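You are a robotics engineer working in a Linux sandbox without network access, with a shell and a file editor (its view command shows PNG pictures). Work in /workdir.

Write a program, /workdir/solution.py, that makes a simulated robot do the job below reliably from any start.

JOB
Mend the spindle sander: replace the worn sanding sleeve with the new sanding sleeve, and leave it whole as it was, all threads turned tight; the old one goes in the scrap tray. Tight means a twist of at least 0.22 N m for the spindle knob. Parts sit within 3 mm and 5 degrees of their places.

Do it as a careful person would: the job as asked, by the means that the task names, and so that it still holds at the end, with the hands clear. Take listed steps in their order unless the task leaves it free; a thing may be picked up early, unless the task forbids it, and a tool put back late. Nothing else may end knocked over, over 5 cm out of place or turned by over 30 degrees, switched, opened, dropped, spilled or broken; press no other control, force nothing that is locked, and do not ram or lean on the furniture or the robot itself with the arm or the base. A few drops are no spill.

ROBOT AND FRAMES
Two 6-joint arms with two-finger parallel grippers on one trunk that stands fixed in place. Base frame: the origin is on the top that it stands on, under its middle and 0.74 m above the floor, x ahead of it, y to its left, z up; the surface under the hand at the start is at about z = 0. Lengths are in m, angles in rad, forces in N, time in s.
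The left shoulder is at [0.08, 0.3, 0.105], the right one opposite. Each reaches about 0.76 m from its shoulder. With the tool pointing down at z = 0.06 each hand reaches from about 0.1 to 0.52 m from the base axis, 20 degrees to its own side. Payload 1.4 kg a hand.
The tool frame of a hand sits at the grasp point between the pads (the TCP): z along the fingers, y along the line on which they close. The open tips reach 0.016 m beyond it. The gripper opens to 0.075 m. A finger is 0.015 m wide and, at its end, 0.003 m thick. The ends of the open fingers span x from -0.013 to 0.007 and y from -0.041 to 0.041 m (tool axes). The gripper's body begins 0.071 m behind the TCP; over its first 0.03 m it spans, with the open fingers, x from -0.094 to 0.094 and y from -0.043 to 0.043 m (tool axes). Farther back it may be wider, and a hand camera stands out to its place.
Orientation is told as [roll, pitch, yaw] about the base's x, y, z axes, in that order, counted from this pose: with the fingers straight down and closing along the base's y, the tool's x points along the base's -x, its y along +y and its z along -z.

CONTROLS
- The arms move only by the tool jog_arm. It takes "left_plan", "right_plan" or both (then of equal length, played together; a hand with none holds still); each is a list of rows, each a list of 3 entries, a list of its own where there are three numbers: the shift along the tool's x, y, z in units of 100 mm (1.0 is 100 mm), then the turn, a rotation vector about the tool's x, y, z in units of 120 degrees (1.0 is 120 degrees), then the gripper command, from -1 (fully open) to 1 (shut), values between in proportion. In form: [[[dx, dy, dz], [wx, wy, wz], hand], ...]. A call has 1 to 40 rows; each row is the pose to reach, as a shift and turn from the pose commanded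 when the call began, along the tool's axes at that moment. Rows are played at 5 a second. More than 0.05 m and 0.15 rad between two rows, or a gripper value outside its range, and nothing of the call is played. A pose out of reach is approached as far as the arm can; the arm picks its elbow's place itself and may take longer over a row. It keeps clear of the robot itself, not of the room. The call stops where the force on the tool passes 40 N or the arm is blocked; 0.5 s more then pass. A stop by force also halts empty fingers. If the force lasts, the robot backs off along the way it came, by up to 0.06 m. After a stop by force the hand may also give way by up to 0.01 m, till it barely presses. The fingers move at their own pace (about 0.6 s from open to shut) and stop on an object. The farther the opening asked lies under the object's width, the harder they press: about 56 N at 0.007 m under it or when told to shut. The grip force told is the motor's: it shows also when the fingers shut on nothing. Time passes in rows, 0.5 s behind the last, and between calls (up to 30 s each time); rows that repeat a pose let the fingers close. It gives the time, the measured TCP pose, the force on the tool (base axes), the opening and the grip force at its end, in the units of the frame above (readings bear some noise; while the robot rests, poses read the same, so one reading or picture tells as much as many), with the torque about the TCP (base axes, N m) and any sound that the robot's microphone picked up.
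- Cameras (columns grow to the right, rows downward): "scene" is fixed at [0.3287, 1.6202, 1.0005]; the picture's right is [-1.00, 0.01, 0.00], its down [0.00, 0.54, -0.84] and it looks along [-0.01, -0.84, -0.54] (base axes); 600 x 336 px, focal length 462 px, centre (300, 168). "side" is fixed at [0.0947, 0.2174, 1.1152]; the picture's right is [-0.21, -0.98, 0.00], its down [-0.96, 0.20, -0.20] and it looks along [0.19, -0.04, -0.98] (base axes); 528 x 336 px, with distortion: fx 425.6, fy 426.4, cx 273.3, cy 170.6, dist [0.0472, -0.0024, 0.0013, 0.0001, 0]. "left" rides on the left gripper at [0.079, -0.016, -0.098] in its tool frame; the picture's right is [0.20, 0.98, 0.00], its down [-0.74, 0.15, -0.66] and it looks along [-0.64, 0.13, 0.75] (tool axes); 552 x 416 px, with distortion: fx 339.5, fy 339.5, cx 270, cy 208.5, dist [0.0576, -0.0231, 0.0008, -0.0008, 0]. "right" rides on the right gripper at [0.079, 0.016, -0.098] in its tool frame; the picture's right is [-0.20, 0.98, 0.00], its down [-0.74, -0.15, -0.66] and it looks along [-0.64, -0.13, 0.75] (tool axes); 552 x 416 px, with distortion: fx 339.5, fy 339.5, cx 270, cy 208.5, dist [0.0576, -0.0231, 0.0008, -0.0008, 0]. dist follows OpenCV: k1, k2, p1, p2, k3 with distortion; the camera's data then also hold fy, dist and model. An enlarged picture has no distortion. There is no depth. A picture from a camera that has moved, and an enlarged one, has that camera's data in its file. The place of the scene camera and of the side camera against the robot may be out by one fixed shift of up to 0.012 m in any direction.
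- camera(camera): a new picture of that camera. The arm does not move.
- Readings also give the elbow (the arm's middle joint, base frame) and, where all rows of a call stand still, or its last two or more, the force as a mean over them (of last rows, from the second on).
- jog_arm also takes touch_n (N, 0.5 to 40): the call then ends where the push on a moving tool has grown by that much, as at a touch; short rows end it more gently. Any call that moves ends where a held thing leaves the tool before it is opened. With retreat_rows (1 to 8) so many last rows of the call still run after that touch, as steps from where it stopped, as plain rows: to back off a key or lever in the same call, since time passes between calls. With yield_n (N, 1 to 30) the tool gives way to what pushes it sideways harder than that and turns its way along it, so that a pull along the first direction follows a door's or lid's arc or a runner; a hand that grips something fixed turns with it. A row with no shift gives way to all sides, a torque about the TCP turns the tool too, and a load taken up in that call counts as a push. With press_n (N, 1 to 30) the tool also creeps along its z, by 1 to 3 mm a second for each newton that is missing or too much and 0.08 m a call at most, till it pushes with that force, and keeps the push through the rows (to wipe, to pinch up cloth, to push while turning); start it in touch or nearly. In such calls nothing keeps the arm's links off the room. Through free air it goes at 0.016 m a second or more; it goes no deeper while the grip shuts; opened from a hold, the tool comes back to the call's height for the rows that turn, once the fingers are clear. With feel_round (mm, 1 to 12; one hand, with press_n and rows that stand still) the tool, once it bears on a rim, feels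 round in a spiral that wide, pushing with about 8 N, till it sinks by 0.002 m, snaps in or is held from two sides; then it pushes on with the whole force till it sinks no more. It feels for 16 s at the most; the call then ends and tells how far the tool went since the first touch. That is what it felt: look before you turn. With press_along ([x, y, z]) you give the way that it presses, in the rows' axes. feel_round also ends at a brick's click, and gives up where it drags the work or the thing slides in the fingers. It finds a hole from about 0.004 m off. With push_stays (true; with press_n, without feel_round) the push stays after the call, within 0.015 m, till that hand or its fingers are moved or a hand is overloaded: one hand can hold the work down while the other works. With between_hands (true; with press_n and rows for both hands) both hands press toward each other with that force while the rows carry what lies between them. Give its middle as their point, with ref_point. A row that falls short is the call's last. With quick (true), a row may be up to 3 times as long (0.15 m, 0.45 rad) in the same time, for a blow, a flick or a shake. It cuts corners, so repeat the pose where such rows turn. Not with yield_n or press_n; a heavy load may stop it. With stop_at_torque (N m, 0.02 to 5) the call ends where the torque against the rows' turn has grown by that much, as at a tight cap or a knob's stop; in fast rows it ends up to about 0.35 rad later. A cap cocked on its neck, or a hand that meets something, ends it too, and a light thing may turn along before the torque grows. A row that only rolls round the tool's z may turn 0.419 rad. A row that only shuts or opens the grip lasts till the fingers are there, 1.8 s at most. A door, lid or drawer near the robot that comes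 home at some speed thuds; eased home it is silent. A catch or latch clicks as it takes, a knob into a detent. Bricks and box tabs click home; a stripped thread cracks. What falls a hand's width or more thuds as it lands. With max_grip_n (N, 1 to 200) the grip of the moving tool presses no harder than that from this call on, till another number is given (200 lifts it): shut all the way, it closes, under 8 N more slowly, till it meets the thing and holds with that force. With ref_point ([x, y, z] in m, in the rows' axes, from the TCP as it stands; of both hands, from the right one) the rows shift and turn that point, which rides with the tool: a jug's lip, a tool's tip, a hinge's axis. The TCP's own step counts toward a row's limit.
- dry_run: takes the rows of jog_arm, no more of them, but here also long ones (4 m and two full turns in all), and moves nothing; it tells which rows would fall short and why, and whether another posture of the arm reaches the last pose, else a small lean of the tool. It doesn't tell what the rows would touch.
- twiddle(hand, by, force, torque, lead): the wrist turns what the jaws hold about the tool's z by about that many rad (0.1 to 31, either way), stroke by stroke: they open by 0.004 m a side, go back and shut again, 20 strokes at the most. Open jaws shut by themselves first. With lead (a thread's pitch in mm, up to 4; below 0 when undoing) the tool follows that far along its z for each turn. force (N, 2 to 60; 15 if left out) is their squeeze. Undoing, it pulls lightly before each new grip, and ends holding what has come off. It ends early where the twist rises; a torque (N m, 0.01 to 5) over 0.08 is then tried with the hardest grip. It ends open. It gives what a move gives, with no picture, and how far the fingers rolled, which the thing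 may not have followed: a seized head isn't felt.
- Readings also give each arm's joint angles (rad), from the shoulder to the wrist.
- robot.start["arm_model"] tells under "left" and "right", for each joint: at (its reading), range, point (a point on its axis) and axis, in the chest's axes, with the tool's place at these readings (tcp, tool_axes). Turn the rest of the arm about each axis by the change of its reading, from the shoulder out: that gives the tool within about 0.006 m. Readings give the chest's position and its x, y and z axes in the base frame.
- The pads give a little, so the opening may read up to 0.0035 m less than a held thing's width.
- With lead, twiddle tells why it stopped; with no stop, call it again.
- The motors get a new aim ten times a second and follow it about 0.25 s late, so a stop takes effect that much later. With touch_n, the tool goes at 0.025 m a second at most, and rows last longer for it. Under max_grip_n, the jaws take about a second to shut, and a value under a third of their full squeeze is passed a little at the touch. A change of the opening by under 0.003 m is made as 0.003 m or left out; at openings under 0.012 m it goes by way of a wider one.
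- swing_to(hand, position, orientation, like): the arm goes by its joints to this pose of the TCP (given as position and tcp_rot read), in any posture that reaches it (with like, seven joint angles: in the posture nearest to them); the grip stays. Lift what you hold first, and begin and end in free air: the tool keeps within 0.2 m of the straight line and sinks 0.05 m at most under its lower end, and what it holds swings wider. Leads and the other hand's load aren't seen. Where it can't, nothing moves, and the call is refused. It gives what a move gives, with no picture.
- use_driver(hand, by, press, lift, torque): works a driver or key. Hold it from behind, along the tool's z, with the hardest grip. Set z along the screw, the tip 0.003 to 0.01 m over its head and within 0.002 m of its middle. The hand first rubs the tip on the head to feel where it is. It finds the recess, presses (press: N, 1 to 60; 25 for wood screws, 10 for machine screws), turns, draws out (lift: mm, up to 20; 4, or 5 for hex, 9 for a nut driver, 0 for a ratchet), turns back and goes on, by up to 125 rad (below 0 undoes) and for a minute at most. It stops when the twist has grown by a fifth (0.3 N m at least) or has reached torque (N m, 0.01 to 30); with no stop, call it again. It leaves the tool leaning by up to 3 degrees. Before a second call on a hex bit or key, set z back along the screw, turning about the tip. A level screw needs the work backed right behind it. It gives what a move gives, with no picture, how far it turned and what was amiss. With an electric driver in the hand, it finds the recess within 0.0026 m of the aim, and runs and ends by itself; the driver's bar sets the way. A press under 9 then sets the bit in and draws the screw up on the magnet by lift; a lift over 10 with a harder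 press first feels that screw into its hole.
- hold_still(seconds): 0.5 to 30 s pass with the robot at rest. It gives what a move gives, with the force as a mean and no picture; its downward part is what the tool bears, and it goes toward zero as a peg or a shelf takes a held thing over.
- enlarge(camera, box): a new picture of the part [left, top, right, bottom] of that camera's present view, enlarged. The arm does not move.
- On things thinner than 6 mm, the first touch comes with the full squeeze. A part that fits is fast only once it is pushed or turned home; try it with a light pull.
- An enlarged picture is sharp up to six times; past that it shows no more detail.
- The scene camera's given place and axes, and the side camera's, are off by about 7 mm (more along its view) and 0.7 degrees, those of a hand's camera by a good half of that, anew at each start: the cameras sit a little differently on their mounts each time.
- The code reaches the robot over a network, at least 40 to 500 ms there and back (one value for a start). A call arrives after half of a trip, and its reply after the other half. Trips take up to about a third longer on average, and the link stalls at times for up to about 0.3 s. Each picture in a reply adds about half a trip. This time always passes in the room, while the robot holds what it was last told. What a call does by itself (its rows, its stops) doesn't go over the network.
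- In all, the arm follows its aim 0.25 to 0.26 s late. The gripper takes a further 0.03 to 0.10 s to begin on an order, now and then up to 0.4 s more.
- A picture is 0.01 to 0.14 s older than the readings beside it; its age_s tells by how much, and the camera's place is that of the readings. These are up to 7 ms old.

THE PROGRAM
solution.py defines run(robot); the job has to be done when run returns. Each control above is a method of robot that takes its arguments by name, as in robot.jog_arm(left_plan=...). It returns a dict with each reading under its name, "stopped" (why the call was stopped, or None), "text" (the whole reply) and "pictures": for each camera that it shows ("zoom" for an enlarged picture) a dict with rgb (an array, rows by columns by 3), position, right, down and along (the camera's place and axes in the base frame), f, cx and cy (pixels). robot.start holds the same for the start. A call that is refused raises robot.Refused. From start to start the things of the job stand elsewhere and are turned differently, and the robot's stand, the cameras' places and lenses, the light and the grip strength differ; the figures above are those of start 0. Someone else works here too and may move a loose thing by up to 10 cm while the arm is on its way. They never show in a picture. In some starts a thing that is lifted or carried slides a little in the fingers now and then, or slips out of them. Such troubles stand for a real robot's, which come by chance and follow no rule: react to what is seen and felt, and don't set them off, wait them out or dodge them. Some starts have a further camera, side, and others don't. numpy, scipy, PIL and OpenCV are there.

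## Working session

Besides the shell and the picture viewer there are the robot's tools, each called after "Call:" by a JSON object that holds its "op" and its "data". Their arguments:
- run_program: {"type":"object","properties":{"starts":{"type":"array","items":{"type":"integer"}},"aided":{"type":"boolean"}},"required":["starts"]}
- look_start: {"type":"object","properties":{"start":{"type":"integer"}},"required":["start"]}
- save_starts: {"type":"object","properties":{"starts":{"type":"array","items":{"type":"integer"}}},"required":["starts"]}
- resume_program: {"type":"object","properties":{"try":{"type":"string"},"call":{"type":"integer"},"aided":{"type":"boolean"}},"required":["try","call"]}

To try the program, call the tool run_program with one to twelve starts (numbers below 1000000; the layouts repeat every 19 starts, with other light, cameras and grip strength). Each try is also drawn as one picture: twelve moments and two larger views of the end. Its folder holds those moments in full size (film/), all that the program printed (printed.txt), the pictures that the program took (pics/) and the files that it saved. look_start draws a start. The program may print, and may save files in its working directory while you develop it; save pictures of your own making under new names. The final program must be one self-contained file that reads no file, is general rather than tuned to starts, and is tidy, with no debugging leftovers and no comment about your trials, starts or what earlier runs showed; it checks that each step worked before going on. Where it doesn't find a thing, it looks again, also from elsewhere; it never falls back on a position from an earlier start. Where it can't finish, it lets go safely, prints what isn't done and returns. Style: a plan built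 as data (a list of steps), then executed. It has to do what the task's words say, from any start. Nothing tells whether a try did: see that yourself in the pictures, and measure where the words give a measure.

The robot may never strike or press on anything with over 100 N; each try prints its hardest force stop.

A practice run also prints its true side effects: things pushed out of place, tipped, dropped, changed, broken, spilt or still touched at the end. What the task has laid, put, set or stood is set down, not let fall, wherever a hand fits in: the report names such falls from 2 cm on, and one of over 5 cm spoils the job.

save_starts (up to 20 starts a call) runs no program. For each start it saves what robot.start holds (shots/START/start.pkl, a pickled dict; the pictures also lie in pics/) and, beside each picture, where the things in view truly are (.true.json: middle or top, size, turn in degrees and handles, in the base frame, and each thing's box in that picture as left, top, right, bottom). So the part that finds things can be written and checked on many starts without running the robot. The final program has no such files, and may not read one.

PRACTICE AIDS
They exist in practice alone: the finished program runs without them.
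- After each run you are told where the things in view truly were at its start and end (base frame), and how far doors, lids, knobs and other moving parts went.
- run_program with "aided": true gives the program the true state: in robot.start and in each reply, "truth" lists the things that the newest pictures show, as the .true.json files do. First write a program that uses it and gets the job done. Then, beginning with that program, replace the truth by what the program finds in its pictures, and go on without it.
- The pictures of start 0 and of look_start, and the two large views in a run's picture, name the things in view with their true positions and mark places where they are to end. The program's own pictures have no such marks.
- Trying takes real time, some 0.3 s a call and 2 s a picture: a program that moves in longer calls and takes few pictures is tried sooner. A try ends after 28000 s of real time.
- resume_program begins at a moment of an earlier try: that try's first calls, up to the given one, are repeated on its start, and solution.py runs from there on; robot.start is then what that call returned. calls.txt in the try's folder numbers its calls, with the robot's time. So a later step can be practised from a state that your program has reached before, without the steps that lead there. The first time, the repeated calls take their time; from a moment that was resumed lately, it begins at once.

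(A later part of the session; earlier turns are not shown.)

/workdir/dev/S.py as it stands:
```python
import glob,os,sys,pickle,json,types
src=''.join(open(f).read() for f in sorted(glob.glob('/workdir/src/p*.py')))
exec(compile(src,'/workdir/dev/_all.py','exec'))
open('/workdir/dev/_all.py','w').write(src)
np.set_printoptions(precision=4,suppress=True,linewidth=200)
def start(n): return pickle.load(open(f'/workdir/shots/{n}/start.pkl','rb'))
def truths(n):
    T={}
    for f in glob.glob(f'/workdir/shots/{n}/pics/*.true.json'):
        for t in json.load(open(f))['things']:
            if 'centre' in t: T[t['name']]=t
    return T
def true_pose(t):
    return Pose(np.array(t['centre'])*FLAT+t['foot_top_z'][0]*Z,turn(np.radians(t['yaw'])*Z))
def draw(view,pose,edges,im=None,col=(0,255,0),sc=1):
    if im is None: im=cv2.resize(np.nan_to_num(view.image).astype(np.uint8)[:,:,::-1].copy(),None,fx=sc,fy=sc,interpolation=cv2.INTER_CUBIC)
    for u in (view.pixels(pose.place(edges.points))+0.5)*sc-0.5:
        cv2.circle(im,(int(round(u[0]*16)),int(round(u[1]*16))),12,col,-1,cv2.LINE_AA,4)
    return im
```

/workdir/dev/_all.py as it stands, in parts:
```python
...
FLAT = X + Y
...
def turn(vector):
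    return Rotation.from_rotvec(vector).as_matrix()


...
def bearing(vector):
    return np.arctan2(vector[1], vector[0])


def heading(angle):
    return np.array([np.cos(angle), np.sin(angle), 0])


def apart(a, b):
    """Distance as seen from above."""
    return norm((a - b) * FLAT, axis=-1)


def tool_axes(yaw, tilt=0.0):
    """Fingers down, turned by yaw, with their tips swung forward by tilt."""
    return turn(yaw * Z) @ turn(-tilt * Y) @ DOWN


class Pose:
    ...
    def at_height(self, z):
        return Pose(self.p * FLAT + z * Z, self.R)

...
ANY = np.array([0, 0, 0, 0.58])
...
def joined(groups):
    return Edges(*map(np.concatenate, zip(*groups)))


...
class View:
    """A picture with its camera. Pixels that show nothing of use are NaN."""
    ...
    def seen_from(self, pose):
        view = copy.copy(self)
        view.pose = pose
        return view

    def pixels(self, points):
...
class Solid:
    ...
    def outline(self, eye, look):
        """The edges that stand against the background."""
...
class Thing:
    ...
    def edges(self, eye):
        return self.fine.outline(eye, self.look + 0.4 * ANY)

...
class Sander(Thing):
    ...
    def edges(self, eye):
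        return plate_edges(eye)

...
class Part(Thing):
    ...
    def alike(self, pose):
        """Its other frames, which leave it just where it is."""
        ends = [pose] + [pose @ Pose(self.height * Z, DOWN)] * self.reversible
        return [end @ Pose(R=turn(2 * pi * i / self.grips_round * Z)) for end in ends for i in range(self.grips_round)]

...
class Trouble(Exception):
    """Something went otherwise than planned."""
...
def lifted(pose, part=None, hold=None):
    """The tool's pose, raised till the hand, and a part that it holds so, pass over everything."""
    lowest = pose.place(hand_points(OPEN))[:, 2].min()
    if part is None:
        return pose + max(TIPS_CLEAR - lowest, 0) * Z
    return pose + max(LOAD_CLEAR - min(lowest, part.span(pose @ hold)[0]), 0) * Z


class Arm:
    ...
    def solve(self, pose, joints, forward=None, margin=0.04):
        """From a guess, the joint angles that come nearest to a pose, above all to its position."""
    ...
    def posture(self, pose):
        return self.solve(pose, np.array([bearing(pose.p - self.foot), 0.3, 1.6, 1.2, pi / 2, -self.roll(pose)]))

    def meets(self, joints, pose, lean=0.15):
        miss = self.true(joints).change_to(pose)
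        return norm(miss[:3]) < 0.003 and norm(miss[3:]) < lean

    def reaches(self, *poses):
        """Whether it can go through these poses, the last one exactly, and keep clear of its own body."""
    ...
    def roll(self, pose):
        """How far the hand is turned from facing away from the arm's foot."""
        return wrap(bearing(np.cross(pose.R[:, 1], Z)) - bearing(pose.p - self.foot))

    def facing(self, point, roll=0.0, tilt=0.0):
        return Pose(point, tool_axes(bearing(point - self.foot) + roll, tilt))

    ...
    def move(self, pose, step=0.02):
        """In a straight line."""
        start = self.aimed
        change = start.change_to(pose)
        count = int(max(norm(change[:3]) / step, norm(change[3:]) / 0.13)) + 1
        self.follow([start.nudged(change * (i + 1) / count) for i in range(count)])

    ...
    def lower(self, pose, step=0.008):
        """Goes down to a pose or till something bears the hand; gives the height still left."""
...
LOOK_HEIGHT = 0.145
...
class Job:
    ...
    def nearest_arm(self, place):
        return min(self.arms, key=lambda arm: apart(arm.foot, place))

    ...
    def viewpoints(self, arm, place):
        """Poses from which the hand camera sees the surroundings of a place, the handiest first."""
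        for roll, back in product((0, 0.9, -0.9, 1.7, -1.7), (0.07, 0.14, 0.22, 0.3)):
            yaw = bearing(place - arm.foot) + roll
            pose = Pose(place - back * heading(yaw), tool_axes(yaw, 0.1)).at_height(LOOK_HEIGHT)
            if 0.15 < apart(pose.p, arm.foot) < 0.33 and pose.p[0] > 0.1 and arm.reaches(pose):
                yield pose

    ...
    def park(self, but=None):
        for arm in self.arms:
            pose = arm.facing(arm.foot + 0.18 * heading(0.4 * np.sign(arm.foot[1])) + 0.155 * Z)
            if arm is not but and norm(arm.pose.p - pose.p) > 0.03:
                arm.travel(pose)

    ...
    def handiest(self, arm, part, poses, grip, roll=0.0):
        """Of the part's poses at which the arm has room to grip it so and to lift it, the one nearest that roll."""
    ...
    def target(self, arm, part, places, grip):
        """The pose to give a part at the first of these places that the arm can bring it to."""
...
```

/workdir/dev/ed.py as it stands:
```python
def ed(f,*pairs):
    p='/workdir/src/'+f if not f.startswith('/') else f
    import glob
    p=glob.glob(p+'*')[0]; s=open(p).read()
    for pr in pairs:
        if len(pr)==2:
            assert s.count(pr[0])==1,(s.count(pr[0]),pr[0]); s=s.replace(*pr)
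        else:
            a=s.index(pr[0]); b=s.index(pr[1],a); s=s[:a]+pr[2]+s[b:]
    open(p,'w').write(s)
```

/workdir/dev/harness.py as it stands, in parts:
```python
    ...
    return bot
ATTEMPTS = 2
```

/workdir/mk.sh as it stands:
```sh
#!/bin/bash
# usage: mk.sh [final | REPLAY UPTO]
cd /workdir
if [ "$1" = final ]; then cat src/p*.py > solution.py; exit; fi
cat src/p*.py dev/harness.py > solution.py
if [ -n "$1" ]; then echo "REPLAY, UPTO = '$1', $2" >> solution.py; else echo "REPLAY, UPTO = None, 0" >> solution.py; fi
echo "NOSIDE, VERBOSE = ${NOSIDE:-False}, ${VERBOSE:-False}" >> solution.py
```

View /workdir/dev/v.png

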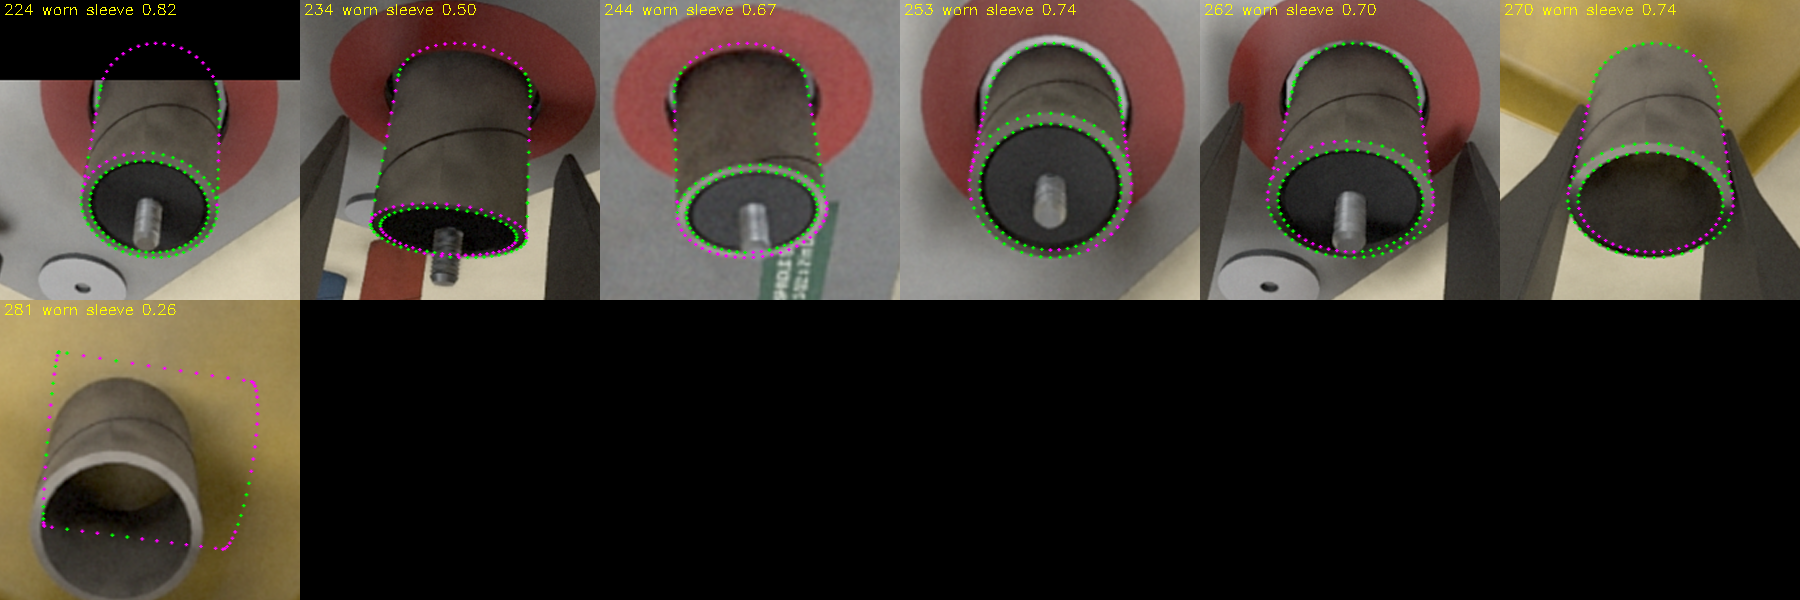

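```bash
cd /workdir/dev; python - <<'E'
from ed import ed
ed('p3',
("""    def edges(self, eye):
        return self.fine.outline(eye, self.look + 0.4 * ANY)
""","""    def edges(self, eye):
        return self.fine.outline(eye, self.look + 0.4 * ANY)
"""),
("        return joined([super().edges(eye)] + opening)","        return joined([self.fine.outline(eye, ANY)] + opening)"),
)
ed('p4',
("""        return self.solve(pose, np.array([bearing(pose.p - self.foot), 0.3, 1.6, 1.2, pi / 2, -self.roll(pose)]))""",
"""        swing, roll = bearing(pose.p - self.foot) * self.axes[0, 2], self.roll(pose) * self.axes[-1, 2]
        return self.solve(pose, np.array([swing, 0.3, 1.6, 1.2, pi / 2, roll]))"""),
)
ed('p5',
("""NEUTRAL = ((-0.13, 0.13), (-0.13, 0.13))""","""NEUTRAL = ((-0.2, 0.25), (-0.5, 0.2))"""),
("((-0.05, 0.35), (-0.3, 0.08))","((-0.1, 0.36), (-0.7, 0.12))"),
("""        for (height, tilt), arm in product(part.holds, arms):
            grip = part.grip(height, tilt)
            start = self.handiest(arm, part, part.alike(part.pose), grip)
            end = start and self.target(arm, part, places, grip)
            if end:
                return arm, start, grip, end
        return None
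""","""        for arm in sorted(arms, key=lambda arm: max(apart(arm.foot, pose.p) for pose in [part.pose] + places[:1])):
            self.park(but=arm)
            for height, tilt in part.holds:
                grip = part.grip(height, tilt)
                start = self.handiest(arm, part, part.alike(part.pose), grip)
                end = start and self.target(arm, part, places, grip)
                if end:
                    return arm, start, grip, end
        return None
"""),
("""        for roll, back in product((0, 0.9, -0.9, 1.7, -1.7), (0.07, 0.14, 0.22, 0.3)):
            yaw = bearing(place - arm.foot) + roll
            pose = Pose(place - back * heading(yaw), tool_axes(yaw, 0.1)).at_height(LOOK_HEIGHT)
            if 0.15 < apart(pose.p, arm.foot) < 0.33 and pose.p[0] > 0.1 and arm.reaches(pose):
""","""        for roll, back in product((0, 0.9, -0.9, 1.7, -1.7), (0.05, 0.1, 0, 0.15, -0.03, 0.22, 0.3)):
            yaw = bearing(place - arm.foot) + roll
            pose = Pose(place - back * heading(yaw), tool_axes(yaw, back - 0.05)).at_height(LOOK_HEIGHT)
            if 0.14 < apart(pose.p, arm.foot) < 0.33 and pose.p[0] > 0.1 and arm.reaches(pose):
"""),
("""            arm = self.nearest_arm(place)
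            for pose""","""            arm = self.nearest_arm(place)
            self.park(but=arm)
            for pose"""),
("""        arm.move(tool + 0.03 * Z)
        if arm.lower(tool + -0.012 * Z) > 0.02:
            raise Trouble(f"something is in the way of the {part.name}")
""","""        arm.move(tool + 0.04 * Z)
        if arm.lower(tool + 0.006 * Z) > 0.004:
            raise Trouble(f"something is in the way of the {part.name}")
        arm.lower(tool + -0.012 * Z, 0.004)
"""),
)
E
cat > t_reach.py <<'E'
from S import *
class R:
    Refused=RuntimeError
    def __init__(s,n): s.start=start(n)
    def dry_run(s,**k): return {'text':''}
for n in eval(sys.argv[1]):
    T=truths(n); j=Job(R(n)); j.park=lambda **k:None
    sp=[t for k,t in T.items() if k in('spindle knob','spindle washer','worn sanding sleeve')][0]
    j.sander.pose=Pose(np.array(sp['centre'])*FLAT,turn(np.radians(sp['yaw']+90)*Z))
    a=j.worker; out=f'{n} {a.name}'
    for r in (-pi/2,pi/2):
        p=a.facing(j.spindle+0.085*Z,r); q=a.posture(p); out+=f' | {q[-1]:.2f} {a.meets(q,p,0.01)}'
        p=lifted(p); q=a.posture(p); out+=f' {a.meets(q,p,0.01)}'
    for name in ('new sanding sleeve','scrap tray'):
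        if name not in T: continue
        pl=np.array(T[name]['centre'])*FLAT; a=j.nearest_arm(pl)
        v=next(j.viewpoints(a,pl),None)
        vw=View(j.robot.start['pictures'][a.name]).seen_from(v@a.mount) if v else None
        out+=f' | {name} {a.name} r {apart(pl,a.foot):.2f} px {vw.pixels(pl).round() if v else None}'
    print(out)
E
python t_reach.py "range(19)"
```

```text
0 left | -1.40 True True | 1.40 True True | new sanding sleeve right r 0.27 px [280. 129.] | scrap tray left r 0.35 px [261. 129.]
1 right | 1.44 True True | -1.44 True True | new sanding sleeve right r 0.31 px [278. 125.] | scrap tray left r 0.30 px [250. 136.]
2 right | 1.44 True True | -1.44 True True | new sanding sleeve right r 0.12 px [265.  47.] | scrap tray left r 0.19 px [255. 135.]
3 right | 1.44 True True | -1.44 True True | new sanding sleeve right r 0.42 px [292. 172.] | scrap tray left r 0.39 px [250. 174.]
4 left | -1.40 True True | 1.40 True True | new sanding sleeve right r 0.36 px [281. 127.] | scrap tray left r 0.25 px [262. 136.]
5 right | 1.44 True True | -1.44 True True | new sanding sleeve right r 0.17 px [285. 131.] | scrap tray left r 0.40 px [246. 169.]
6 right | 1.41 True True | -1.41 True True | new sanding sleeve right r 0.23 px [281. 124.] | scrap tray left r 0.18 px [272.  79.]
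7 left | -1.40 True True | 1.40 True True | new sanding sleeve right r 0.25 px [286. 123.] | scrap tray left r 0.34 px [253. 134.]
8 right | 1.44 True True | -1.44 True True | new sanding sleeve right r 0.19 px [269.  74.] | scrap tray left r 0.32 px [250. 124.]
9 right | 1.44 True True | -1.44 True True | new sanding sleeve right r 0.19 px [283. 128.] | scrap tray left r 0.24 px [251. 126.]
10 right | 1.44 True True | -1.44 True True | new sanding sleeve right r 0.33 px [284. 131.] | scrap tray left r 0.41 px [246. 168.]
11 left | -1.40 True True | 1.40 True True | new sanding sleeve right r 0.27 px [282. 126.] | scrap tray left r 0.39 px [247. 169.]
12 right | 1.40 True True | -1.40 True True | new sanding sleeve right r 0.41 px [293. 171.] | scrap tray left r 0.30 px [250. 136.]
13 right | 1.44 True True | -1.44 True True | new sanding sleeve right r 0.41 px [296. 173.] | scrap tray left r 0.21 px [252. 139.]
14 right | 1.44 True True | -1.44 True True | new sanding sleeve right r 0.47 px [301. 206.] | scrap tray left r 0.34 px [258. 131.]
15 right | 1.44 True True | -1.44 True True | new sanding sleeve right r 0.15 px [264.  74.] | scrap tray left r 0.38 px [249. 173.]
16 right | 1.44 True True | -1.44 True True | new sanding sleeve right r 0.40 px [291. 172.] | scrap tray left r 0.23 px [256. 128.]
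17 right | 1.44 True True | -1.44 True True | new sanding sleeve right r 0.22 px [286. 127.] | scrap tray left r 0.36 px [255. 123.]
18 right | 1.44 True True | -1.44 True True | new sanding sleeve right r 0.16 px [277.  69.] | scrap tray left r 0.25 px [253. 125.]
```

```bash
cd /workdir; sed -i 's/^ATTEMPTS = 2/ATTEMPTS = 3/' dev/harness.py; ./mk.sh; python -c "import solution"
```

```text
(no output)
```

Call:
{"op": "run_program", "data": {"starts": [0,1,2,3,4,5,6,7,12,14,15,18], "aided": true}}

```text
start 0: the program ran to its end; ended at 432 s after 205 calls; force stops 0; side effects: none; picture: runs/022_start0/film.png
truly, at the start (base frame, m): new sanding sleeve middle [0.196, -0.067, 0.025], turned 96.0 degrees; spindle washer middle [0.27, 0.165, 0.061], turned -90.0 degrees; spindle knob middle [0.27, 0.165, 0.077], turned -90.0 degrees; worn sanding sleeve middle [0.27, 0.165, 0.033], turned -90.0 degrees; scrap tray top [0.371, 0.467, 0.004], turned -59.0 degrees; wide sanding sleeve middle [0.36, -0.175, 0.025], turned -90.0 degrees; scrap tray middle [0.371, 0.467, 0.02], turned -59.0 degrees; spindle sander leaflet middle [0.668, 0.226, 0.133], turned -99.0 degrees; cherry shelf bracket middle [0.694, -0.265, 0.01], turned -104.0 degrees; maple shelf bracket middle [0.698, 0.583, 0.01], turned -82.0 degrees
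truly, at the end (base frame, m): new sanding sleeve middle [0.196, -0.067, 0.025], turned 96.0 degrees; spindle washer middle [0.27, 0.165, 0.061], turned -90.0 degrees; spindle knob middle [0.238, 0.265, 0.028], turned -147.0 degrees; worn sanding sleeve middle [0.27, 0.165, 0.033], turned -90.0 degrees; scrap tray top [0.371, 0.467, 0.004], turned -59.0 degrees; wide sanding sleeve middle [0.36, -0.175, 0.025], turned -90.0 degrees; scrap tray middle [0.371, 0.467, 0.02], turned -59.0 degrees; pull backplate middle [0.309, -0.75, 0.026], turned -90.0 degrees; spindle sander leaflet middle [0.668, 0.226, 0.133], turned -99.0 degrees; hardware board middle [0.335, -0.75, 0.014], turned -90.0 degrees; drawer pull middle [0.425, -0.75, 0.031], turned -90.0 degrees
e 0.80 n 48 at [240.8 267.2  15.1] tilt 0.1 err [-1.7 -0.1  0.4] truetilt 0 z [0.014, 0.042]
   [180] plan knob left grip [ 0.  0. 22.] tilt 0 from [240.8 267.2  15.1] roll -0.00 to [241.5 267.3  14. ] roll 0.00
   [183] sight left n 166 [ 0.9 -0.8  1.6] [-0.71  0.16 -0.05]
   [183] search knob share 0.34 n 21 at [237.2 272.1  13.4] tilt 0.1 err [-5.2  4.8 -1.4] truetilt 0 z [0.014, 0.042]
lay the knob aside: the knob is not where it should be
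   [187] sight left n 177 [0.7 0.2 0. ] [-0.15  0.01  0.12]
   [187] spindle knob share 0.16 n 7 at [267.4 165.2  60.9] tilt 0.0 err [  24.9 -102.    46.2] truetilt 0 z [0.014, 0.042]
   [187] search knob share 0.33 n 22 at [237.7 271.7  14.9] tilt 0.0 err [-4.8  4.4  0.2] truetilt 0 z [0.014, 0.042]
   [190] search knob share 0.90 n 62 at [255.3 255.6  14.9] tilt 0.1 err [ 12.8 -11.7   0.2] truetilt 0 z [0.014, 0.042]
   [190] search knob share 0.62 n 37 at [800.4 289.   26.4] tilt 0.1 err [557.9  21.7 -14.8] truetilt 0 z [0.014, 0.042]
   [193] sight left n 196 [-0.8 -0.4 -0.5] [ 0.12  0.07 -0.07]
   [193] spindle knob share 0.00 n 0 at [268.  165.4  70. ] tilt 0.0 err [  25.5 -101.9   55.3] truetilt 0 z [0.014, 0.042]
   [193] search knob share 0.36 n 24 at [251.  271.6  40.8] tilt 0.2 err [ 8.5  4.3 -0.5] truetilt 0 z [0.014, 0.042]
   [196] sight left n 153 [-0.5  0.8 -0.5] [ 0.55 -0.07 -0.  ]
   [196] spindle knob share 0.16 n 9 at [268.4 165.8  65. ] tilt 0.0 err [  25.9 -101.5   50.3] truetilt 0 z [0.014, 0.042]
   [196] search knob share 0.00 n 14 at [204.7 -37.   15.7] tilt 90.0 err [ -48.3 -312.4  -12.3] truetilt 0 z [0.014, 0.042]
   [199] sight left n 221 [-0.1 -0.3 -0.9] [ 0.13 -0.12  0.02]
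   [199] spindle knob share 0.00 n 0 at [268.  165.4  70. ] tilt 0.0 err [  25.5 -101.9   55.3] truetilt 0 z [0.014, 0.042]
   [199] search knob share 0.82 n 49 at [240.7 267.1  15.2] tilt 0.1 err [-1.7 -0.2  0.5] truetilt 0 z [0.014, 0.042]
   [201] plan knob left grip [ 0.  0. 22.] tilt 0 from [240.7 267.1  15.2] roll -0.00 to [241.5 267.3  14. ] roll 0.00
   [204] sight left n 171 [ 0.7 -0.4  1.7] [-0.62  0.17 -0.16]
   [204] search knob share 0.35 n 23 at [237.3 271.9  13.6] tilt 0.1 err [-5.2  4.7 -1.2] truetilt 0 z [0.014, 0.042]
lay the knob aside: the knob is not where it should be
Not done: lay the knob aside; lay the washer aside; put the worn sleeve in the scrap tray; put the new sleeve on the drum; put the washer back; put the knob back; tighten the knob; take the hands away
calls 206 pictures 45 cpu 148

start 1: the program ran to its end; ended at 349 s after 177 calls; force stops 0; side effects: none; picture: runs/022_start1/film.png
truly, at the start (base frame, m): new sanding sleeve middle [0.363, -0.229, 0.025], turned 152.0 degrees; spindle washer middle [0.27, -0.035, 0.061], turned -90.0 degrees; spindle knob middle [0.27, -0.035, 0.077], turned -90.0 degrees; worn sanding sleeve middle [0.27, -0.035, 0.033], turned -90.0 degrees; scrap tray top [0.354, 0.269, 0.004], turned -108.0 degrees; scrap tray middle [0.354, 0.269, 0.02], turned -108.0 degrees; wide sanding sleeve middle [0.36, -0.375, 0.025], turned -90.0 degrees; maple shelf bracket middle [0.698, 0.383, 0.01], turned -82.0 degrees; cherry shelf bracket middle [0.694, -0.465, 0.01], turned -104.0 degrees; spindle sander leaflet middle [0.669, -0.039, 0.133], turned -84.0 degrees
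truly, at the end (base frame, m): new sanding sleeve middle [0.363, -0.229, 0.025], turned 152.0 degrees; spindle washer middle [0.27, -0.035, 0.061], turned -90.0 degrees; spindle knob middle [0.238, -0.135, 0.028], turned -166.0 degrees; worn sanding sleeve middle [0.27, -0.035, 0.033], turned -90.0 degrees; scrap tray top [0.354, 0.269, 0.004], turned -108.0 degrees; scrap tray middle [0.354, 0.269, 0.02], turned -108.0 degrees; wide sanding sleeve middle [0.36, -0.375, 0.025], turned -90.0 degrees; spindle sander leaflet middle [0.669, -0.039, 0.133], turned -84.0 degrees
32 w 0.031
   [133] comes off False
   [136] sight right n 132 [-0.2  0.2 -0.7] [-0.1  -0.01  0.2 ]
   [136] spindle knob share 0.88 n 52 at [266.5 -36.5  69.6] tilt 0.0 err [-0.4  0.6 -1.2] truetilt 0 z [0.07, 0.098]
   [138] closed right on knob 0.031
   [139] stroke roll 1.57 torque -0.05 z 0.0934 w 0.031
   [140] comes off True
Done: unscrew the knob
   [144] sight right n 169 [-0.3  0.5 -0. ] [-0.09  0.03 -0.06]
   [144] hold [ 0.9  0.1 22.3] knob share 0.76 n 27 at [ 234.8 -138.8   84.5] tilt 0.9 err [-0.4 -1.1 -0.3] truetilt 1 z [0.084, 0.113]
   [151] lower left 0.3 lag [-0.3 -0.7  1.7] miss [ 0.6  0.8 -0.3]
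   [154] lower left 11.8 lag [0.4 0.9 7.2] miss [ -0.3  -0.7 -11.8]
   [158] sight right n 154 [ 1.1 -0.7 -0.3] [ 0.03  0.01 -0.38]
   [158] search knob share 0.43 n 26 at [ 233.2 -137.4   14.2] tilt 0.0 err [-3.1  0.  -0.5] truetilt 0 z [0.014, 0.042]
lay the knob aside: the knob is not where it should be
   [162] sight right n 161 [-0.5  1.   0.5] [ 0.04 -0.02  0.39]
   [162] spindle knob share 0.40 n 17 at [267.6 -37.6  64.1] tilt 0.0 err [31.3 99.9 49.4] truetilt 0 z [0.014, 0.042]
   [162] search knob share 0.91 n 53 at [ 235.9 -138.4   14.4] tilt 0.1 err [-0.3 -0.9 -0.3] truetilt 0 z [0.014, 0.042]
   [164] plan knob right grip [ 0.  0. 22.] tilt 0 from [ 235.9 -138.4   14.4] roll 0.33 to [ 235.3 -137.5   14. ] roll 0.05
   [167] sight right n 161 [ 0.2 -0.5 -0.2] [-0.04  0.05 -0.23]
   [167] search knob share 0.43 n 27 at [ 234.2 -138.9   15.6] tilt 0.1 err [-2.1 -1.4  0.8] truetilt 0 z [0.014, 0.042]
lay the knob aside: the knob is not where it should be
   [171] sight right n 162 [-1.3  0.2  0.4] [0.01 0.02 0.15]
   [171] spindle knob share 0.28 n 11 at [266.9 -36.8  63.6] tilt 0.0 err [ 30.6 100.7  48.9] truetilt 0 z [0.014, 0.042]
   [171] search knob share 0.95 n 54 at [ 235.8 -138.5   14.5] tilt 0.1 err [-0.4 -1.  -0.3] truetilt 0 z [0.014, 0.042]
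   [173] plan knob right grip [ 0.  0. 22.] tilt 0 from [ 235.8 -138.5   14.5] roll 0.33 to [ 235.3 -137.5   14. ] roll 0.05
   [176] sight right n 159 [ 1.2 -0.6 -0.4] [-0.   -0.07 -0.25]
   [176] search knob share 0.48 n 29 at [ 233.4 -137.2   14.1] tilt 0.0 err [-2.9  0.3 -0.7] truetilt 0 z [0.014, 0.042]
lay the knob aside: the knob is not where it should be
Not done: lay the knob aside; lay the washer aside; put the worn sleeve in the scrap tray; put the new sleeve on the drum; put the washer back; put the knob back; tighten the knob; take the hands away
calls 178 pictures 35 cpu 14

start 2: the program ran to its end; ended at 190 s after 143 calls; force stops 0; side effects: none; picture: runs/022_start2/film.png
truly, at the start (base frame, m): new sanding sleeve middle [0.147, -0.217, 0.025], turned -80.0 degrees; spindle washer middle [0.27, -0.035, 0.061], turned -90.0 degrees; spindle knob middle [0.27, -0.035, 0.077], turned -90.0 degrees; worn sanding sleeve middle [0.27, -0.035, 0.033], turned -90.0 degrees; scrap tray top [0.252, 0.318, 0.004], turned -117.0 degrees; wide sanding sleeve middle [0.36, -0.375, 0.025], turned -90.0 degrees; scrap tray middle [0.252, 0.318, 0.02], turned -117.0 degrees; spindle sander leaflet middle [0.632, -0.112, 0.133], turned -104.0 degrees; maple shelf bracket middle [0.698, 0.383, 0.01], turned -82.0 degrees; cherry shelf bracket middle [0.694, -0.465, 0.01], turned -104.0 degrees
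truly, at the end (base frame, m): new sanding sleeve middle [0.147, -0.217, 0.025], turned -80.0 degrees; spindle washer middle [0.27, -0.035, 0.061], turned -90.0 degrees; spindle knob middle [0.27, -0.035, 0.077], turned -90.0 degrees; worn sanding sleeve middle [0.27, -0.035, 0.033], turned -90.0 degrees; scrap tray top [0.252, 0.318, 0.004], turned -117.0 degrees; scrap tray middle [0.252, 0.318, 0.02], turned -117.0 degrees; wide sanding sleeve middle [0.36, -0.375, 0.025], turned -90.0 degrees
0 z [0.0, 0.051]
find the new sleeve: the new sleeve is nowhere to be seen
   [109] search new sleeve share 0.57 n 81 at [ 139.6 -204.    -1. ] tilt 0.2 err [-15.2  27.1  -0.7] truetilt 0 z [0.0, 0.051]
   [109] search new sleeve share 0.80 n 114 at [ 147.7 -215.7   -0.2] tilt 0.2 err [-7.1 15.3  0.1] truetilt 0 z [0.0, 0.051]
   [112] sight left n 176 [0.5 0.5 0.2] [ 0.07  0.07 -0.13]
   [112] spindle new sleeve share 0.00 n 55 at [271.2 -44.7   9.8] tilt 0.0 err [116.4 186.3  10.1] truetilt 0 z [0.0, 0.051]
   [112] search new sleeve share 0.27 n 39 at [275.8 -19.7  36.3] tilt 89.9 err [ 98.6 223.1  11.3] truetilt 0 z [0.0, 0.051]
   [115] sight left n 200 [-0.8 -0.4  0.1] [-0.05 -0.09  0.08]
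   [115] search new sleeve share 0.17 n 25 at [262.8 -11.4  36.6] tilt 89.8 err [ 95.3 241.5  11.5] truetilt 0 z [0.0, 0.051]
   [118] search new sleeve share 0.00 n 18 at [522.2  86.3   0.7] tilt 0.2 err [367.3 317.3   1. ] truetilt 0 z [0.0, 0.051]
   [121] search new sleeve share 0.00 n 66 at [249.7 215.3  27.3] tilt 89.5 err [105.5 469.3   2.5] truetilt 0 z [0.0, 0.051]
   [124] search new sleeve share 0.00 n 28 at [320.8 341.2  25.7] tilt 89.9 err [143.9 584.4   0.7] truetilt 0 z [0.0, 0.051]
   [127] search new sleeve share 0.00 n 19 at [175.8 606.5   0.2] tilt 0.2 err [ 21.1 837.5   0.5] truetilt 0 z [0.0, 0.051]
   [131] sight right n 196 [ 0.1 -0.7 -0.1] [-0.08 -0.03  0.03]
   [131] spindle new sleeve share 0.00 n 61 at [271.1 -44.6   8.5] tilt 0.2 err [116.3 186.4   8.8] truetilt 0 z [0.0, 0.051]
   [131] search new sleeve share 0.32 n 17 at [242.  -47.8  35.5] tilt 89.9 err [ 66.  196.9  10.5] truetilt 0 z [0.0, 0.051]
   [134] search new sleeve share 0.37 n 16 at [ 559.8 -281.1   21.4] tilt 90.0 err [408.1 -25.1  -3.6] truetilt 0 z [0.0, 0.051]
   [137] search new sleeve share 0.00 n 23 at [ 398.7 -337.6   21.6] tilt 89.9 err [ 219.1 -101.4   -3.4] truetilt 0 z [0.0, 0.051]
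   [140] search new sleeve share 0.00 n 20 at [ 369.7 -388.1   22.2] tilt 90.0 err [ 240.  -153.8   -2.8] truetilt 0 z [0.0, 0.051]
   [143] search new sleeve share 0.00 n 13 at [ 277.2 -599.4   22.6] tilt 90.0 err [ 147.5 -365.2   -2.4] truetilt 0 z [0.0, 0.051]
find the new sleeve: the new sleeve is nowhere to be seen
Not done: find the new sleeve; unscrew the knob; lay the knob aside; lay the washer aside; put the worn sleeve in the scrap tray; put the new sleeve on the drum; put the washer back; put the knob back; tighten the knob; take the hands away
calls 144 pictures 53 cpu 46

start 3: the program ran to its end; ended at 758 s after 452 calls; force stops 0; side effects: none; picture: runs/022_start3/film.png
truly, at the start (base frame, m): new sanding sleeve middle [0.465, -0.195, 0.025], turned 97.0 degrees; spindle washer middle [0.27, -0.035, 0.061], turned -90.0 degrees; spindle knob middle [0.27, -0.035, 0.077], turned -90.0 degrees; worn sanding sleeve middle [0.27, -0.035, 0.033], turned -90.0 degrees; scrap tray top [0.446, 0.243, 0.004], turned -85.0 degrees; scrap tray middle [0.446, 0.243, 0.02], turned -85.0 degrees; wide sanding sleeve middle [0.36, -0.375, 0.025], turned -90.0 degrees; maple shelf bracket middle [0.698, 0.383, 0.01], turned -82.0 degrees; cherry shelf bracket middle [0.694, -0.465, 0.01], turned -104.0 degrees; spindle sander leaflet middle [0.696, 0.041, 0.133], turned -90.0 degrees
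truly, at the end (base frame, m): new sanding sleeve middle [0.27, -0.035, 0.033], turned 36.0 degrees; spindle washer middle [0.271, -0.035, 0.061], turned -93.0 degrees; spindle knob middle [0.27, -0.035, 0.076], turned -162.0 degrees; worn sanding sleeve middle [0.445, 0.244, 0.029], turned -29.0 degrees; scrap tray top [0.446, 0.243, 0.004], turned -85.0 degrees; wide sanding sleeve middle [0.36, -0.375, 0.025], turned -90.0 degrees; scrap tray middle [0.446, 0.243, 0.02], turned -85.0 degrees
.3] tilt 0.1 err [ 0.4 -0.6 -0.5] truetilt 0 z [0.066, 0.094]
   [400] closed right on knob 0.031
   [401] stroke roll -1.56 torque 0.03 z 0.0876 w 0.031
   [404] sight right n 142 [-0.1 -0.1  0.1] [-0.1   0.04 -0.02]
   [404] spindle knob share 0.71 n 44 at [274.  -40.   65.6] tilt 0.1 err [ 0.3 -0.6 -1.2] truetilt 0 z [0.066, 0.094]
   [406] closed right on knob 0.0312
   [407] stroke roll -1.56 torque 0.09 z 0.0860 w 0.031
   [410] sight right n 145 [-0.2  0.   0.2] [0.04 0.07 0.06]
   [410] spindle knob share 0.74 n 46 at [273.9 -39.9  65. ] tilt 0.1 err [ 0.2 -0.5 -0.8] truetilt 0 z [0.065, 0.093]
   [412] closed right on knob 0.031
   [413] stroke roll -1.57 torque 0.09 z 0.0853 w 0.031
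   [416] sight right n 143 [-0.1 -0.3 -0.3] [-0.03  0.05 -0.12]
   [416] spindle knob share 0.73 n 46 at [274.1 -40.1  64.4] tilt 0.0 err [ 0.3 -0.7 -1.3] truetilt 0 z [0.065, 0.093]
   [419] closed right on knob 0.031
   [420] stroke roll -1.55 torque 0.09 z 0.0858 w 0.031
   [423] sight right n 148 [ 0.4 -0.   0.1] [-0.01 -0.04  0.  ]
   [423] spindle knob share 0.75 n 46 at [274.  -39.9  63.6] tilt 0.0 err [ 0.3 -0.5 -1.1] truetilt 0 z [0.064, 0.092]
   [425] closed right on knob 0.031
   [426] stroke roll -1.56 torque 0.11 z 0.0841 w 0.031
   [429] sight right n 143 [-0.9  0.8  0.5] [ 0.05 -0.08  0.27]
   [429] spindle knob share 0.76 n 48 at [274.  -39.9  63.1] tilt 0.0 err [ 0.3 -0.6 -0.7] truetilt 0 z [0.063, 0.091]
   [431] closed right on knob 0.0312
   [432] stroke roll -1.56 torque 0.16 z 0.0831 w 0.0312
   [435] sight right n 145 [ 0.5 -0.2 -0.2] [ 0.08 -0.03 -0.11]
   [435] spindle knob share 0.73 n 46 at [274.  -39.9  62.5] tilt 0.1 err [ 0.2 -0.5 -1.3] truetilt 0 z [0.063, 0.091]
   [438] closed right on knob 0.031
      STOP 439 stopped in row 5 (right hand): the torque grew by the amount asked; the commanded pose is now the measured one
   [439] stroke roll 1.04 torque -0.1 z 0.0842 w 0.031
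   [440] stroke roll 0.98 torque 0.11 z 0.0841 w 0.031
   [441] stroke roll 0.88 torque 0.23 z 0.0839 w 0.031
   [442] stroke roll 0.78 torque 0.21 z 0.0840 w 0.031
   [443] stroke roll 0.68 torque 0.3 z 0.0840 w 0.031
   [444] stroke roll 0.59 torque 0.33 z 0.0841 w 0.031
   [445] stroke roll 0.48 torque 0.16 z 0.0838 w 0.031
   [446] stroke roll 0.40 torque 0.3 z 0.0839 w 0.031
   [447] stroke roll 0.29 torque 0.16 z 0.0838 w 0.031
   [448] stroke roll 0.21 torque 0.46 z 0.0838 w 0.031
Done: tighten the knob
Done: take the hands away
calls 453 pictures 67 cpu 19

start 4: the program ran to its end; ended at 542 s after 328 calls; force stops 0; side effects: none; picture: runs/022_start4/film.png
truly, at the start (base frame, m): new sanding sleeve middle [0.295, -0.033, 0.025], turned -154.0 degrees; spindle washer middle [0.27, 0.165, 0.061], turned -90.0 degrees; spindle knob middle [0.27, 0.165, 0.077], turned -90.0 degrees; worn sanding sleeve middle [0.27, 0.165, 0.033], turned -90.0 degrees; scrap tray top [0.195, 0.511, 0.004], turned -81.0 degrees; wide sanding sleeve middle [0.36, -0.175, 0.025], turned -90.0 degrees; spindle sander leaflet middle [0.617, 0.12, 0.133], turned -69.0 degrees; cherry shelf bracket middle [0.694, -0.265, 0.01], turned -104.0 degrees; scrap tray middle [0.195, 0.511, 0.02], turned -81.0 degrees; maple shelf bracket middle [0.698, 0.583, 0.01], turned -82.0 degrees
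truly, at the end (base frame, m): sanding drum middle [0.27, 0.166, 0.033], turned -90.0 degrees; new sanding sleeve middle [0.27, 0.166, 0.033], turned -110.0 degrees; spindle washer middle [0.303, 0.265, 0.016], turned -75.0 degrees; spindle knob middle [0.24, 0.266, 0.028], turned -146.0 degrees; worn sanding sleeve middle [0.185, 0.508, 0.029], turned 0.0 degrees; scrap tray top [0.195, 0.511, 0.004], turned -81.0 degrees; scrap tray middle [0.195, 0.511, 0.02], turned -81.0 degrees; wide sanding sleeve middle [0.36, -0.175, 0.025], turned -90.0 degrees; pull backplate middle [0.309, -0.75, 0.026], turned -90.0 degrees; hardware board middle [0.335, -0.75, 0.014], turned -90.0 degrees; drawer key middle [0.251, -0.81, 0.025], turned -90.0 degrees; drawer pull middle [0.425, -0.75, 0.031], turned -90.0 degrees
]
   [294] sight left n 155 [ 0.1  0.8 -0.8] [ 0.35 -0.13  0.2 ]
   [294] spindle washer share 0.22 n 20 at [277.4 165.9  63.3] tilt 0.0 err [-38.9 -97.7  49.4] truetilt 0 z [0.014, 0.018]
   [294] search washer share 0.09 n 5 at [252.7 226.4  14.1] tilt 0.0 err [-63.6 -37.2   0.2] truetilt 0 z [0.014, 0.018]
   [297] sight left n 228 [-0.2 -0.4 -1.1] [ 0.07 -0.12  0.23]
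   [297] spindle washer share 0.25 n 14 at [277.7 167.2  59.3] tilt 0.0 err [-38.6 -96.4  45.4] truetilt 0 z [0.014, 0.018]
   [297] search washer share 0.33 n 18 at [311.8 154.4  14.1] tilt 0.0 err [  -4.5 -109.2    0.2] truetilt 0 z [0.014, 0.018]
   [300] spindle washer share 0.00 n 0 at [277.  165.9  59. ] tilt 0.0 err [-39.3 -97.7  45.1] truetilt 0 z [0.014, 0.018]
   [300] search washer share 0.22 n 20 at [562.9 199.6  -0.7] tilt 0.1 err [246.6 -64.  -14.6] truetilt 0 z [0.014, 0.018]
   [303] sight left n 142 [ 0.9 -1.7  3.3] [-1.11 -0.24  0.01]
   [303] spindle washer share 0.45 n 25 at [277.  165.6  59. ] tilt 0.0 err [-39.3 -98.   45.1] truetilt 0 z [0.014, 0.018]
   [303] search washer share 0.15 n 14 at [348.6 160.5  -0.4] tilt 0.0 err [  32.3 -103.1  -14.3] truetilt 0 z [0.014, 0.018]
   [306] search washer share 0.33 n 20 at [205.6 550.7   4. ] tilt 0.0 err [-110.7  287.1   -9.9] truetilt 0 z [0.014, 0.018]
   [309] search washer share 0.33 n 30 at [208.8 516.6   3.3] tilt 0.1 err [-107.5  253.   -10.6] truetilt 0 z [0.014, 0.018]
   [313] sight right n 86 [-0.6  1.   1. ] [ 0.38  0.12 -0.06]
   [313] search washer share 0.00 n 26 at [ 339.7 -181.5    0.7] tilt 0.1 err [  23.4 -445.1  -13.2] truetilt 0 z [0.014, 0.018]
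   [316] sight right n 164 [-1.7  0.6 -0.2] [0.07 0.02 0.08]
   [316] search washer share 0.22 n 12 at [  3.6 -10.7   0.1] tilt 0.0 err [-312.7 -274.3  -13.8] truetilt 0 z [0.014, 0.018]
   [319] search washer share 0.00 n 22 at [ 336.  -180.9    1. ] tilt 0.1 err [  19.7 -444.5  -12.9] truetilt 0 z [0.014, 0.018]
   [322] search washer share 0.21 n 13 at [ 271.7 -410.8    0.3] tilt 0.1 err [ -44.6 -674.4  -13.6] truetilt 0 z [0.014, 0.018]
   [325] search washer share 0.00 n 16 at [ 227.2 -470.8    0.5] tilt 0.0 err [ -89.1 -734.4  -13.4] truetilt 0 z [0.014, 0.018]
   [328] search washer share 0.11 n 6 at [ 282.9 -458.6   -0.8] tilt 0.1 err [ -33.4 -722.2  -14.7] truetilt 0 z [0.014, 0.018]
put the washer back: the washer is nowhere to be seen
Not done: put the washer back; put the knob back; tighten the knob; take the hands away
calls 329 pictures 64 cpu 21

start 5: the program ran to its end; ended at 753 s after 430 calls; force stops 0; side effects: none; picture: runs/022_start5/film.png
truly, at the start (base frame, m): new sanding sleeve middle [0.083, -0.132, 0.025], turned -116.0 degrees; spindle washer middle [0.27, -0.035, 0.061], turned -90.0 degrees; spindle knob middle [0.27, -0.035, 0.077], turned -90.0 degrees; worn sanding sleeve middle [0.27, -0.035, 0.033], turned -90.0 degrees; scrap tray top [0.454, 0.224, 0.004], turned -92.0 degrees; wide sanding sleeve middle [0.36, -0.375, 0.025], turned -90.0 degrees; scrap tray middle [0.454, 0.224, 0.02], turned -92.0 degrees; maple shelf bracket middle [0.698, 0.383, 0.01], turned -82.0 degrees; cherry shelf bracket middle [0.694, -0.465, 0.01], turned -104.0 degrees; spindle sander leaflet middle [0.644, -0.033, 0.133], turned -89.0 degrees
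truly, at the end (base frame, m): new sanding sleeve middle [0.27, -0.035, 0.033], turned -146.0 degrees; spindle washer middle [0.27, -0.034, 0.061], turned -104.0 degrees; spindle knob middle [0.27, -0.035, 0.076], turned -148.0 degrees; worn sanding sleeve middle [0.449, 0.224, 0.029], turned -30.0 degrees; scrap tray top [0.454, 0.224, 0.004], turned -92.0 degrees; wide sanding sleeve middle [0.36, -0.375, 0.025], turned -90.0 degrees; scrap tray middle [0.454, 0.224, 0.02], turned -92.0 degrees
ue 0.09 z 0.0878 w 0.0311
   [381] sight right n 142 [0.3 0.2 0.2] [-0.01  0.02  0.04]
   [381] spindle knob share 0.66 n 41 at [270.8 -27.7  66.5] tilt 0.0 err [ 0.2 -0.7 -0.3] truetilt 0 z [0.066, 0.094]
   [383] closed right on knob 0.0312
   [384] stroke roll -1.56 torque 0.04 z 0.0880 w 0.0312
   [387] sight right n 141 [-0.8  0.5 -0.1] [-0.07  0.04  0.1 ]
   [387] spindle knob share 0.68 n 42 at [270.9 -27.7  65.8] tilt 0.0 err [ 0.2 -0.7 -0.9] truetilt 0 z [0.066, 0.094]
   [389] closed right on knob 0.0312
   [390] stroke roll -1.56 torque 0.1 z 0.0862 w 0.0311
   [393] sight right n 142 [ 0.7 -0.6 -0. ] [ 0.05  0.04 -0.21]
   [393] spindle knob share 0.74 n 46 at [270.8 -27.7  65.4] tilt 0.0 err [ 0.2 -0.7 -0.3] truetilt 0 z [0.065, 0.093]
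   [395] closed right on knob 0.0312
   [396] stroke roll -1.56 torque 0.03 z 0.0858 w 0.0312
   [399] sight right n 142 [ 0.1 -0.  -0.1] [-0.06  0.01  0.08]
   [399] spindle knob share 0.82 n 51 at [270.9 -27.7  64.7] tilt 0.1 err [ 0.3 -0.7 -1.1] truetilt 0 z [0.065, 0.093]
   [401] closed right on knob 0.0311
   [402] stroke roll -1.56 torque 0.07 z 0.0855 w 0.0311
   [405] sight right n 141 [-0.1  0.3  0. ] [ 0.1  -0.1   0.11]
   [405] spindle knob share 0.81 n 50 at [270.9 -27.7  64. ] tilt 0.1 err [ 0.3 -0.8 -0.8] truetilt 0 z [0.064, 0.092]
   [407] closed right on knob 0.0312
   [408] stroke roll -1.56 torque 0.05 z 0.0846 w 0.0312
   [411] sight right n 143 [ 0.3 -0.5  0.1] [-0.01  0.03 -0.07]
   [411] spindle knob share 0.82 n 51 at [270.9 -27.5  63.3] tilt 0.1 err [ 0.3 -0.5 -0.5] truetilt 0 z [0.063, 0.091]
   [413] closed right on knob 0.0313
   [414] stroke roll -1.55 torque 0.09 z 0.0841 w 0.0312
   [417] sight right n 141 [-0.5  0.5 -0.1] [-0.06 -0.04  0.08]
   [417] spindle knob share 0.73 n 45 at [270.9 -27.7  62.8] tilt 0.1 err [ 0.3 -0.7 -0.9] truetilt 0 z [0.063, 0.091]
   [419] closed right on knob 0.0313
      STOP 420 stopped in row 6 (right hand): the torque grew by the amount asked; the commanded pose is now the measured one
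   [420] stroke roll 0.97 torque -0.03 z 0.0854 w 0.0312
   [421] stroke roll 0.91 torque 0.2 z 0.0851 w 0.0312
   [422] stroke roll 0.81 torque 0.27 z 0.0851 w 0.0312
   [423] stroke roll 0.72 torque 0.39 z 0.0851 w 0.0312
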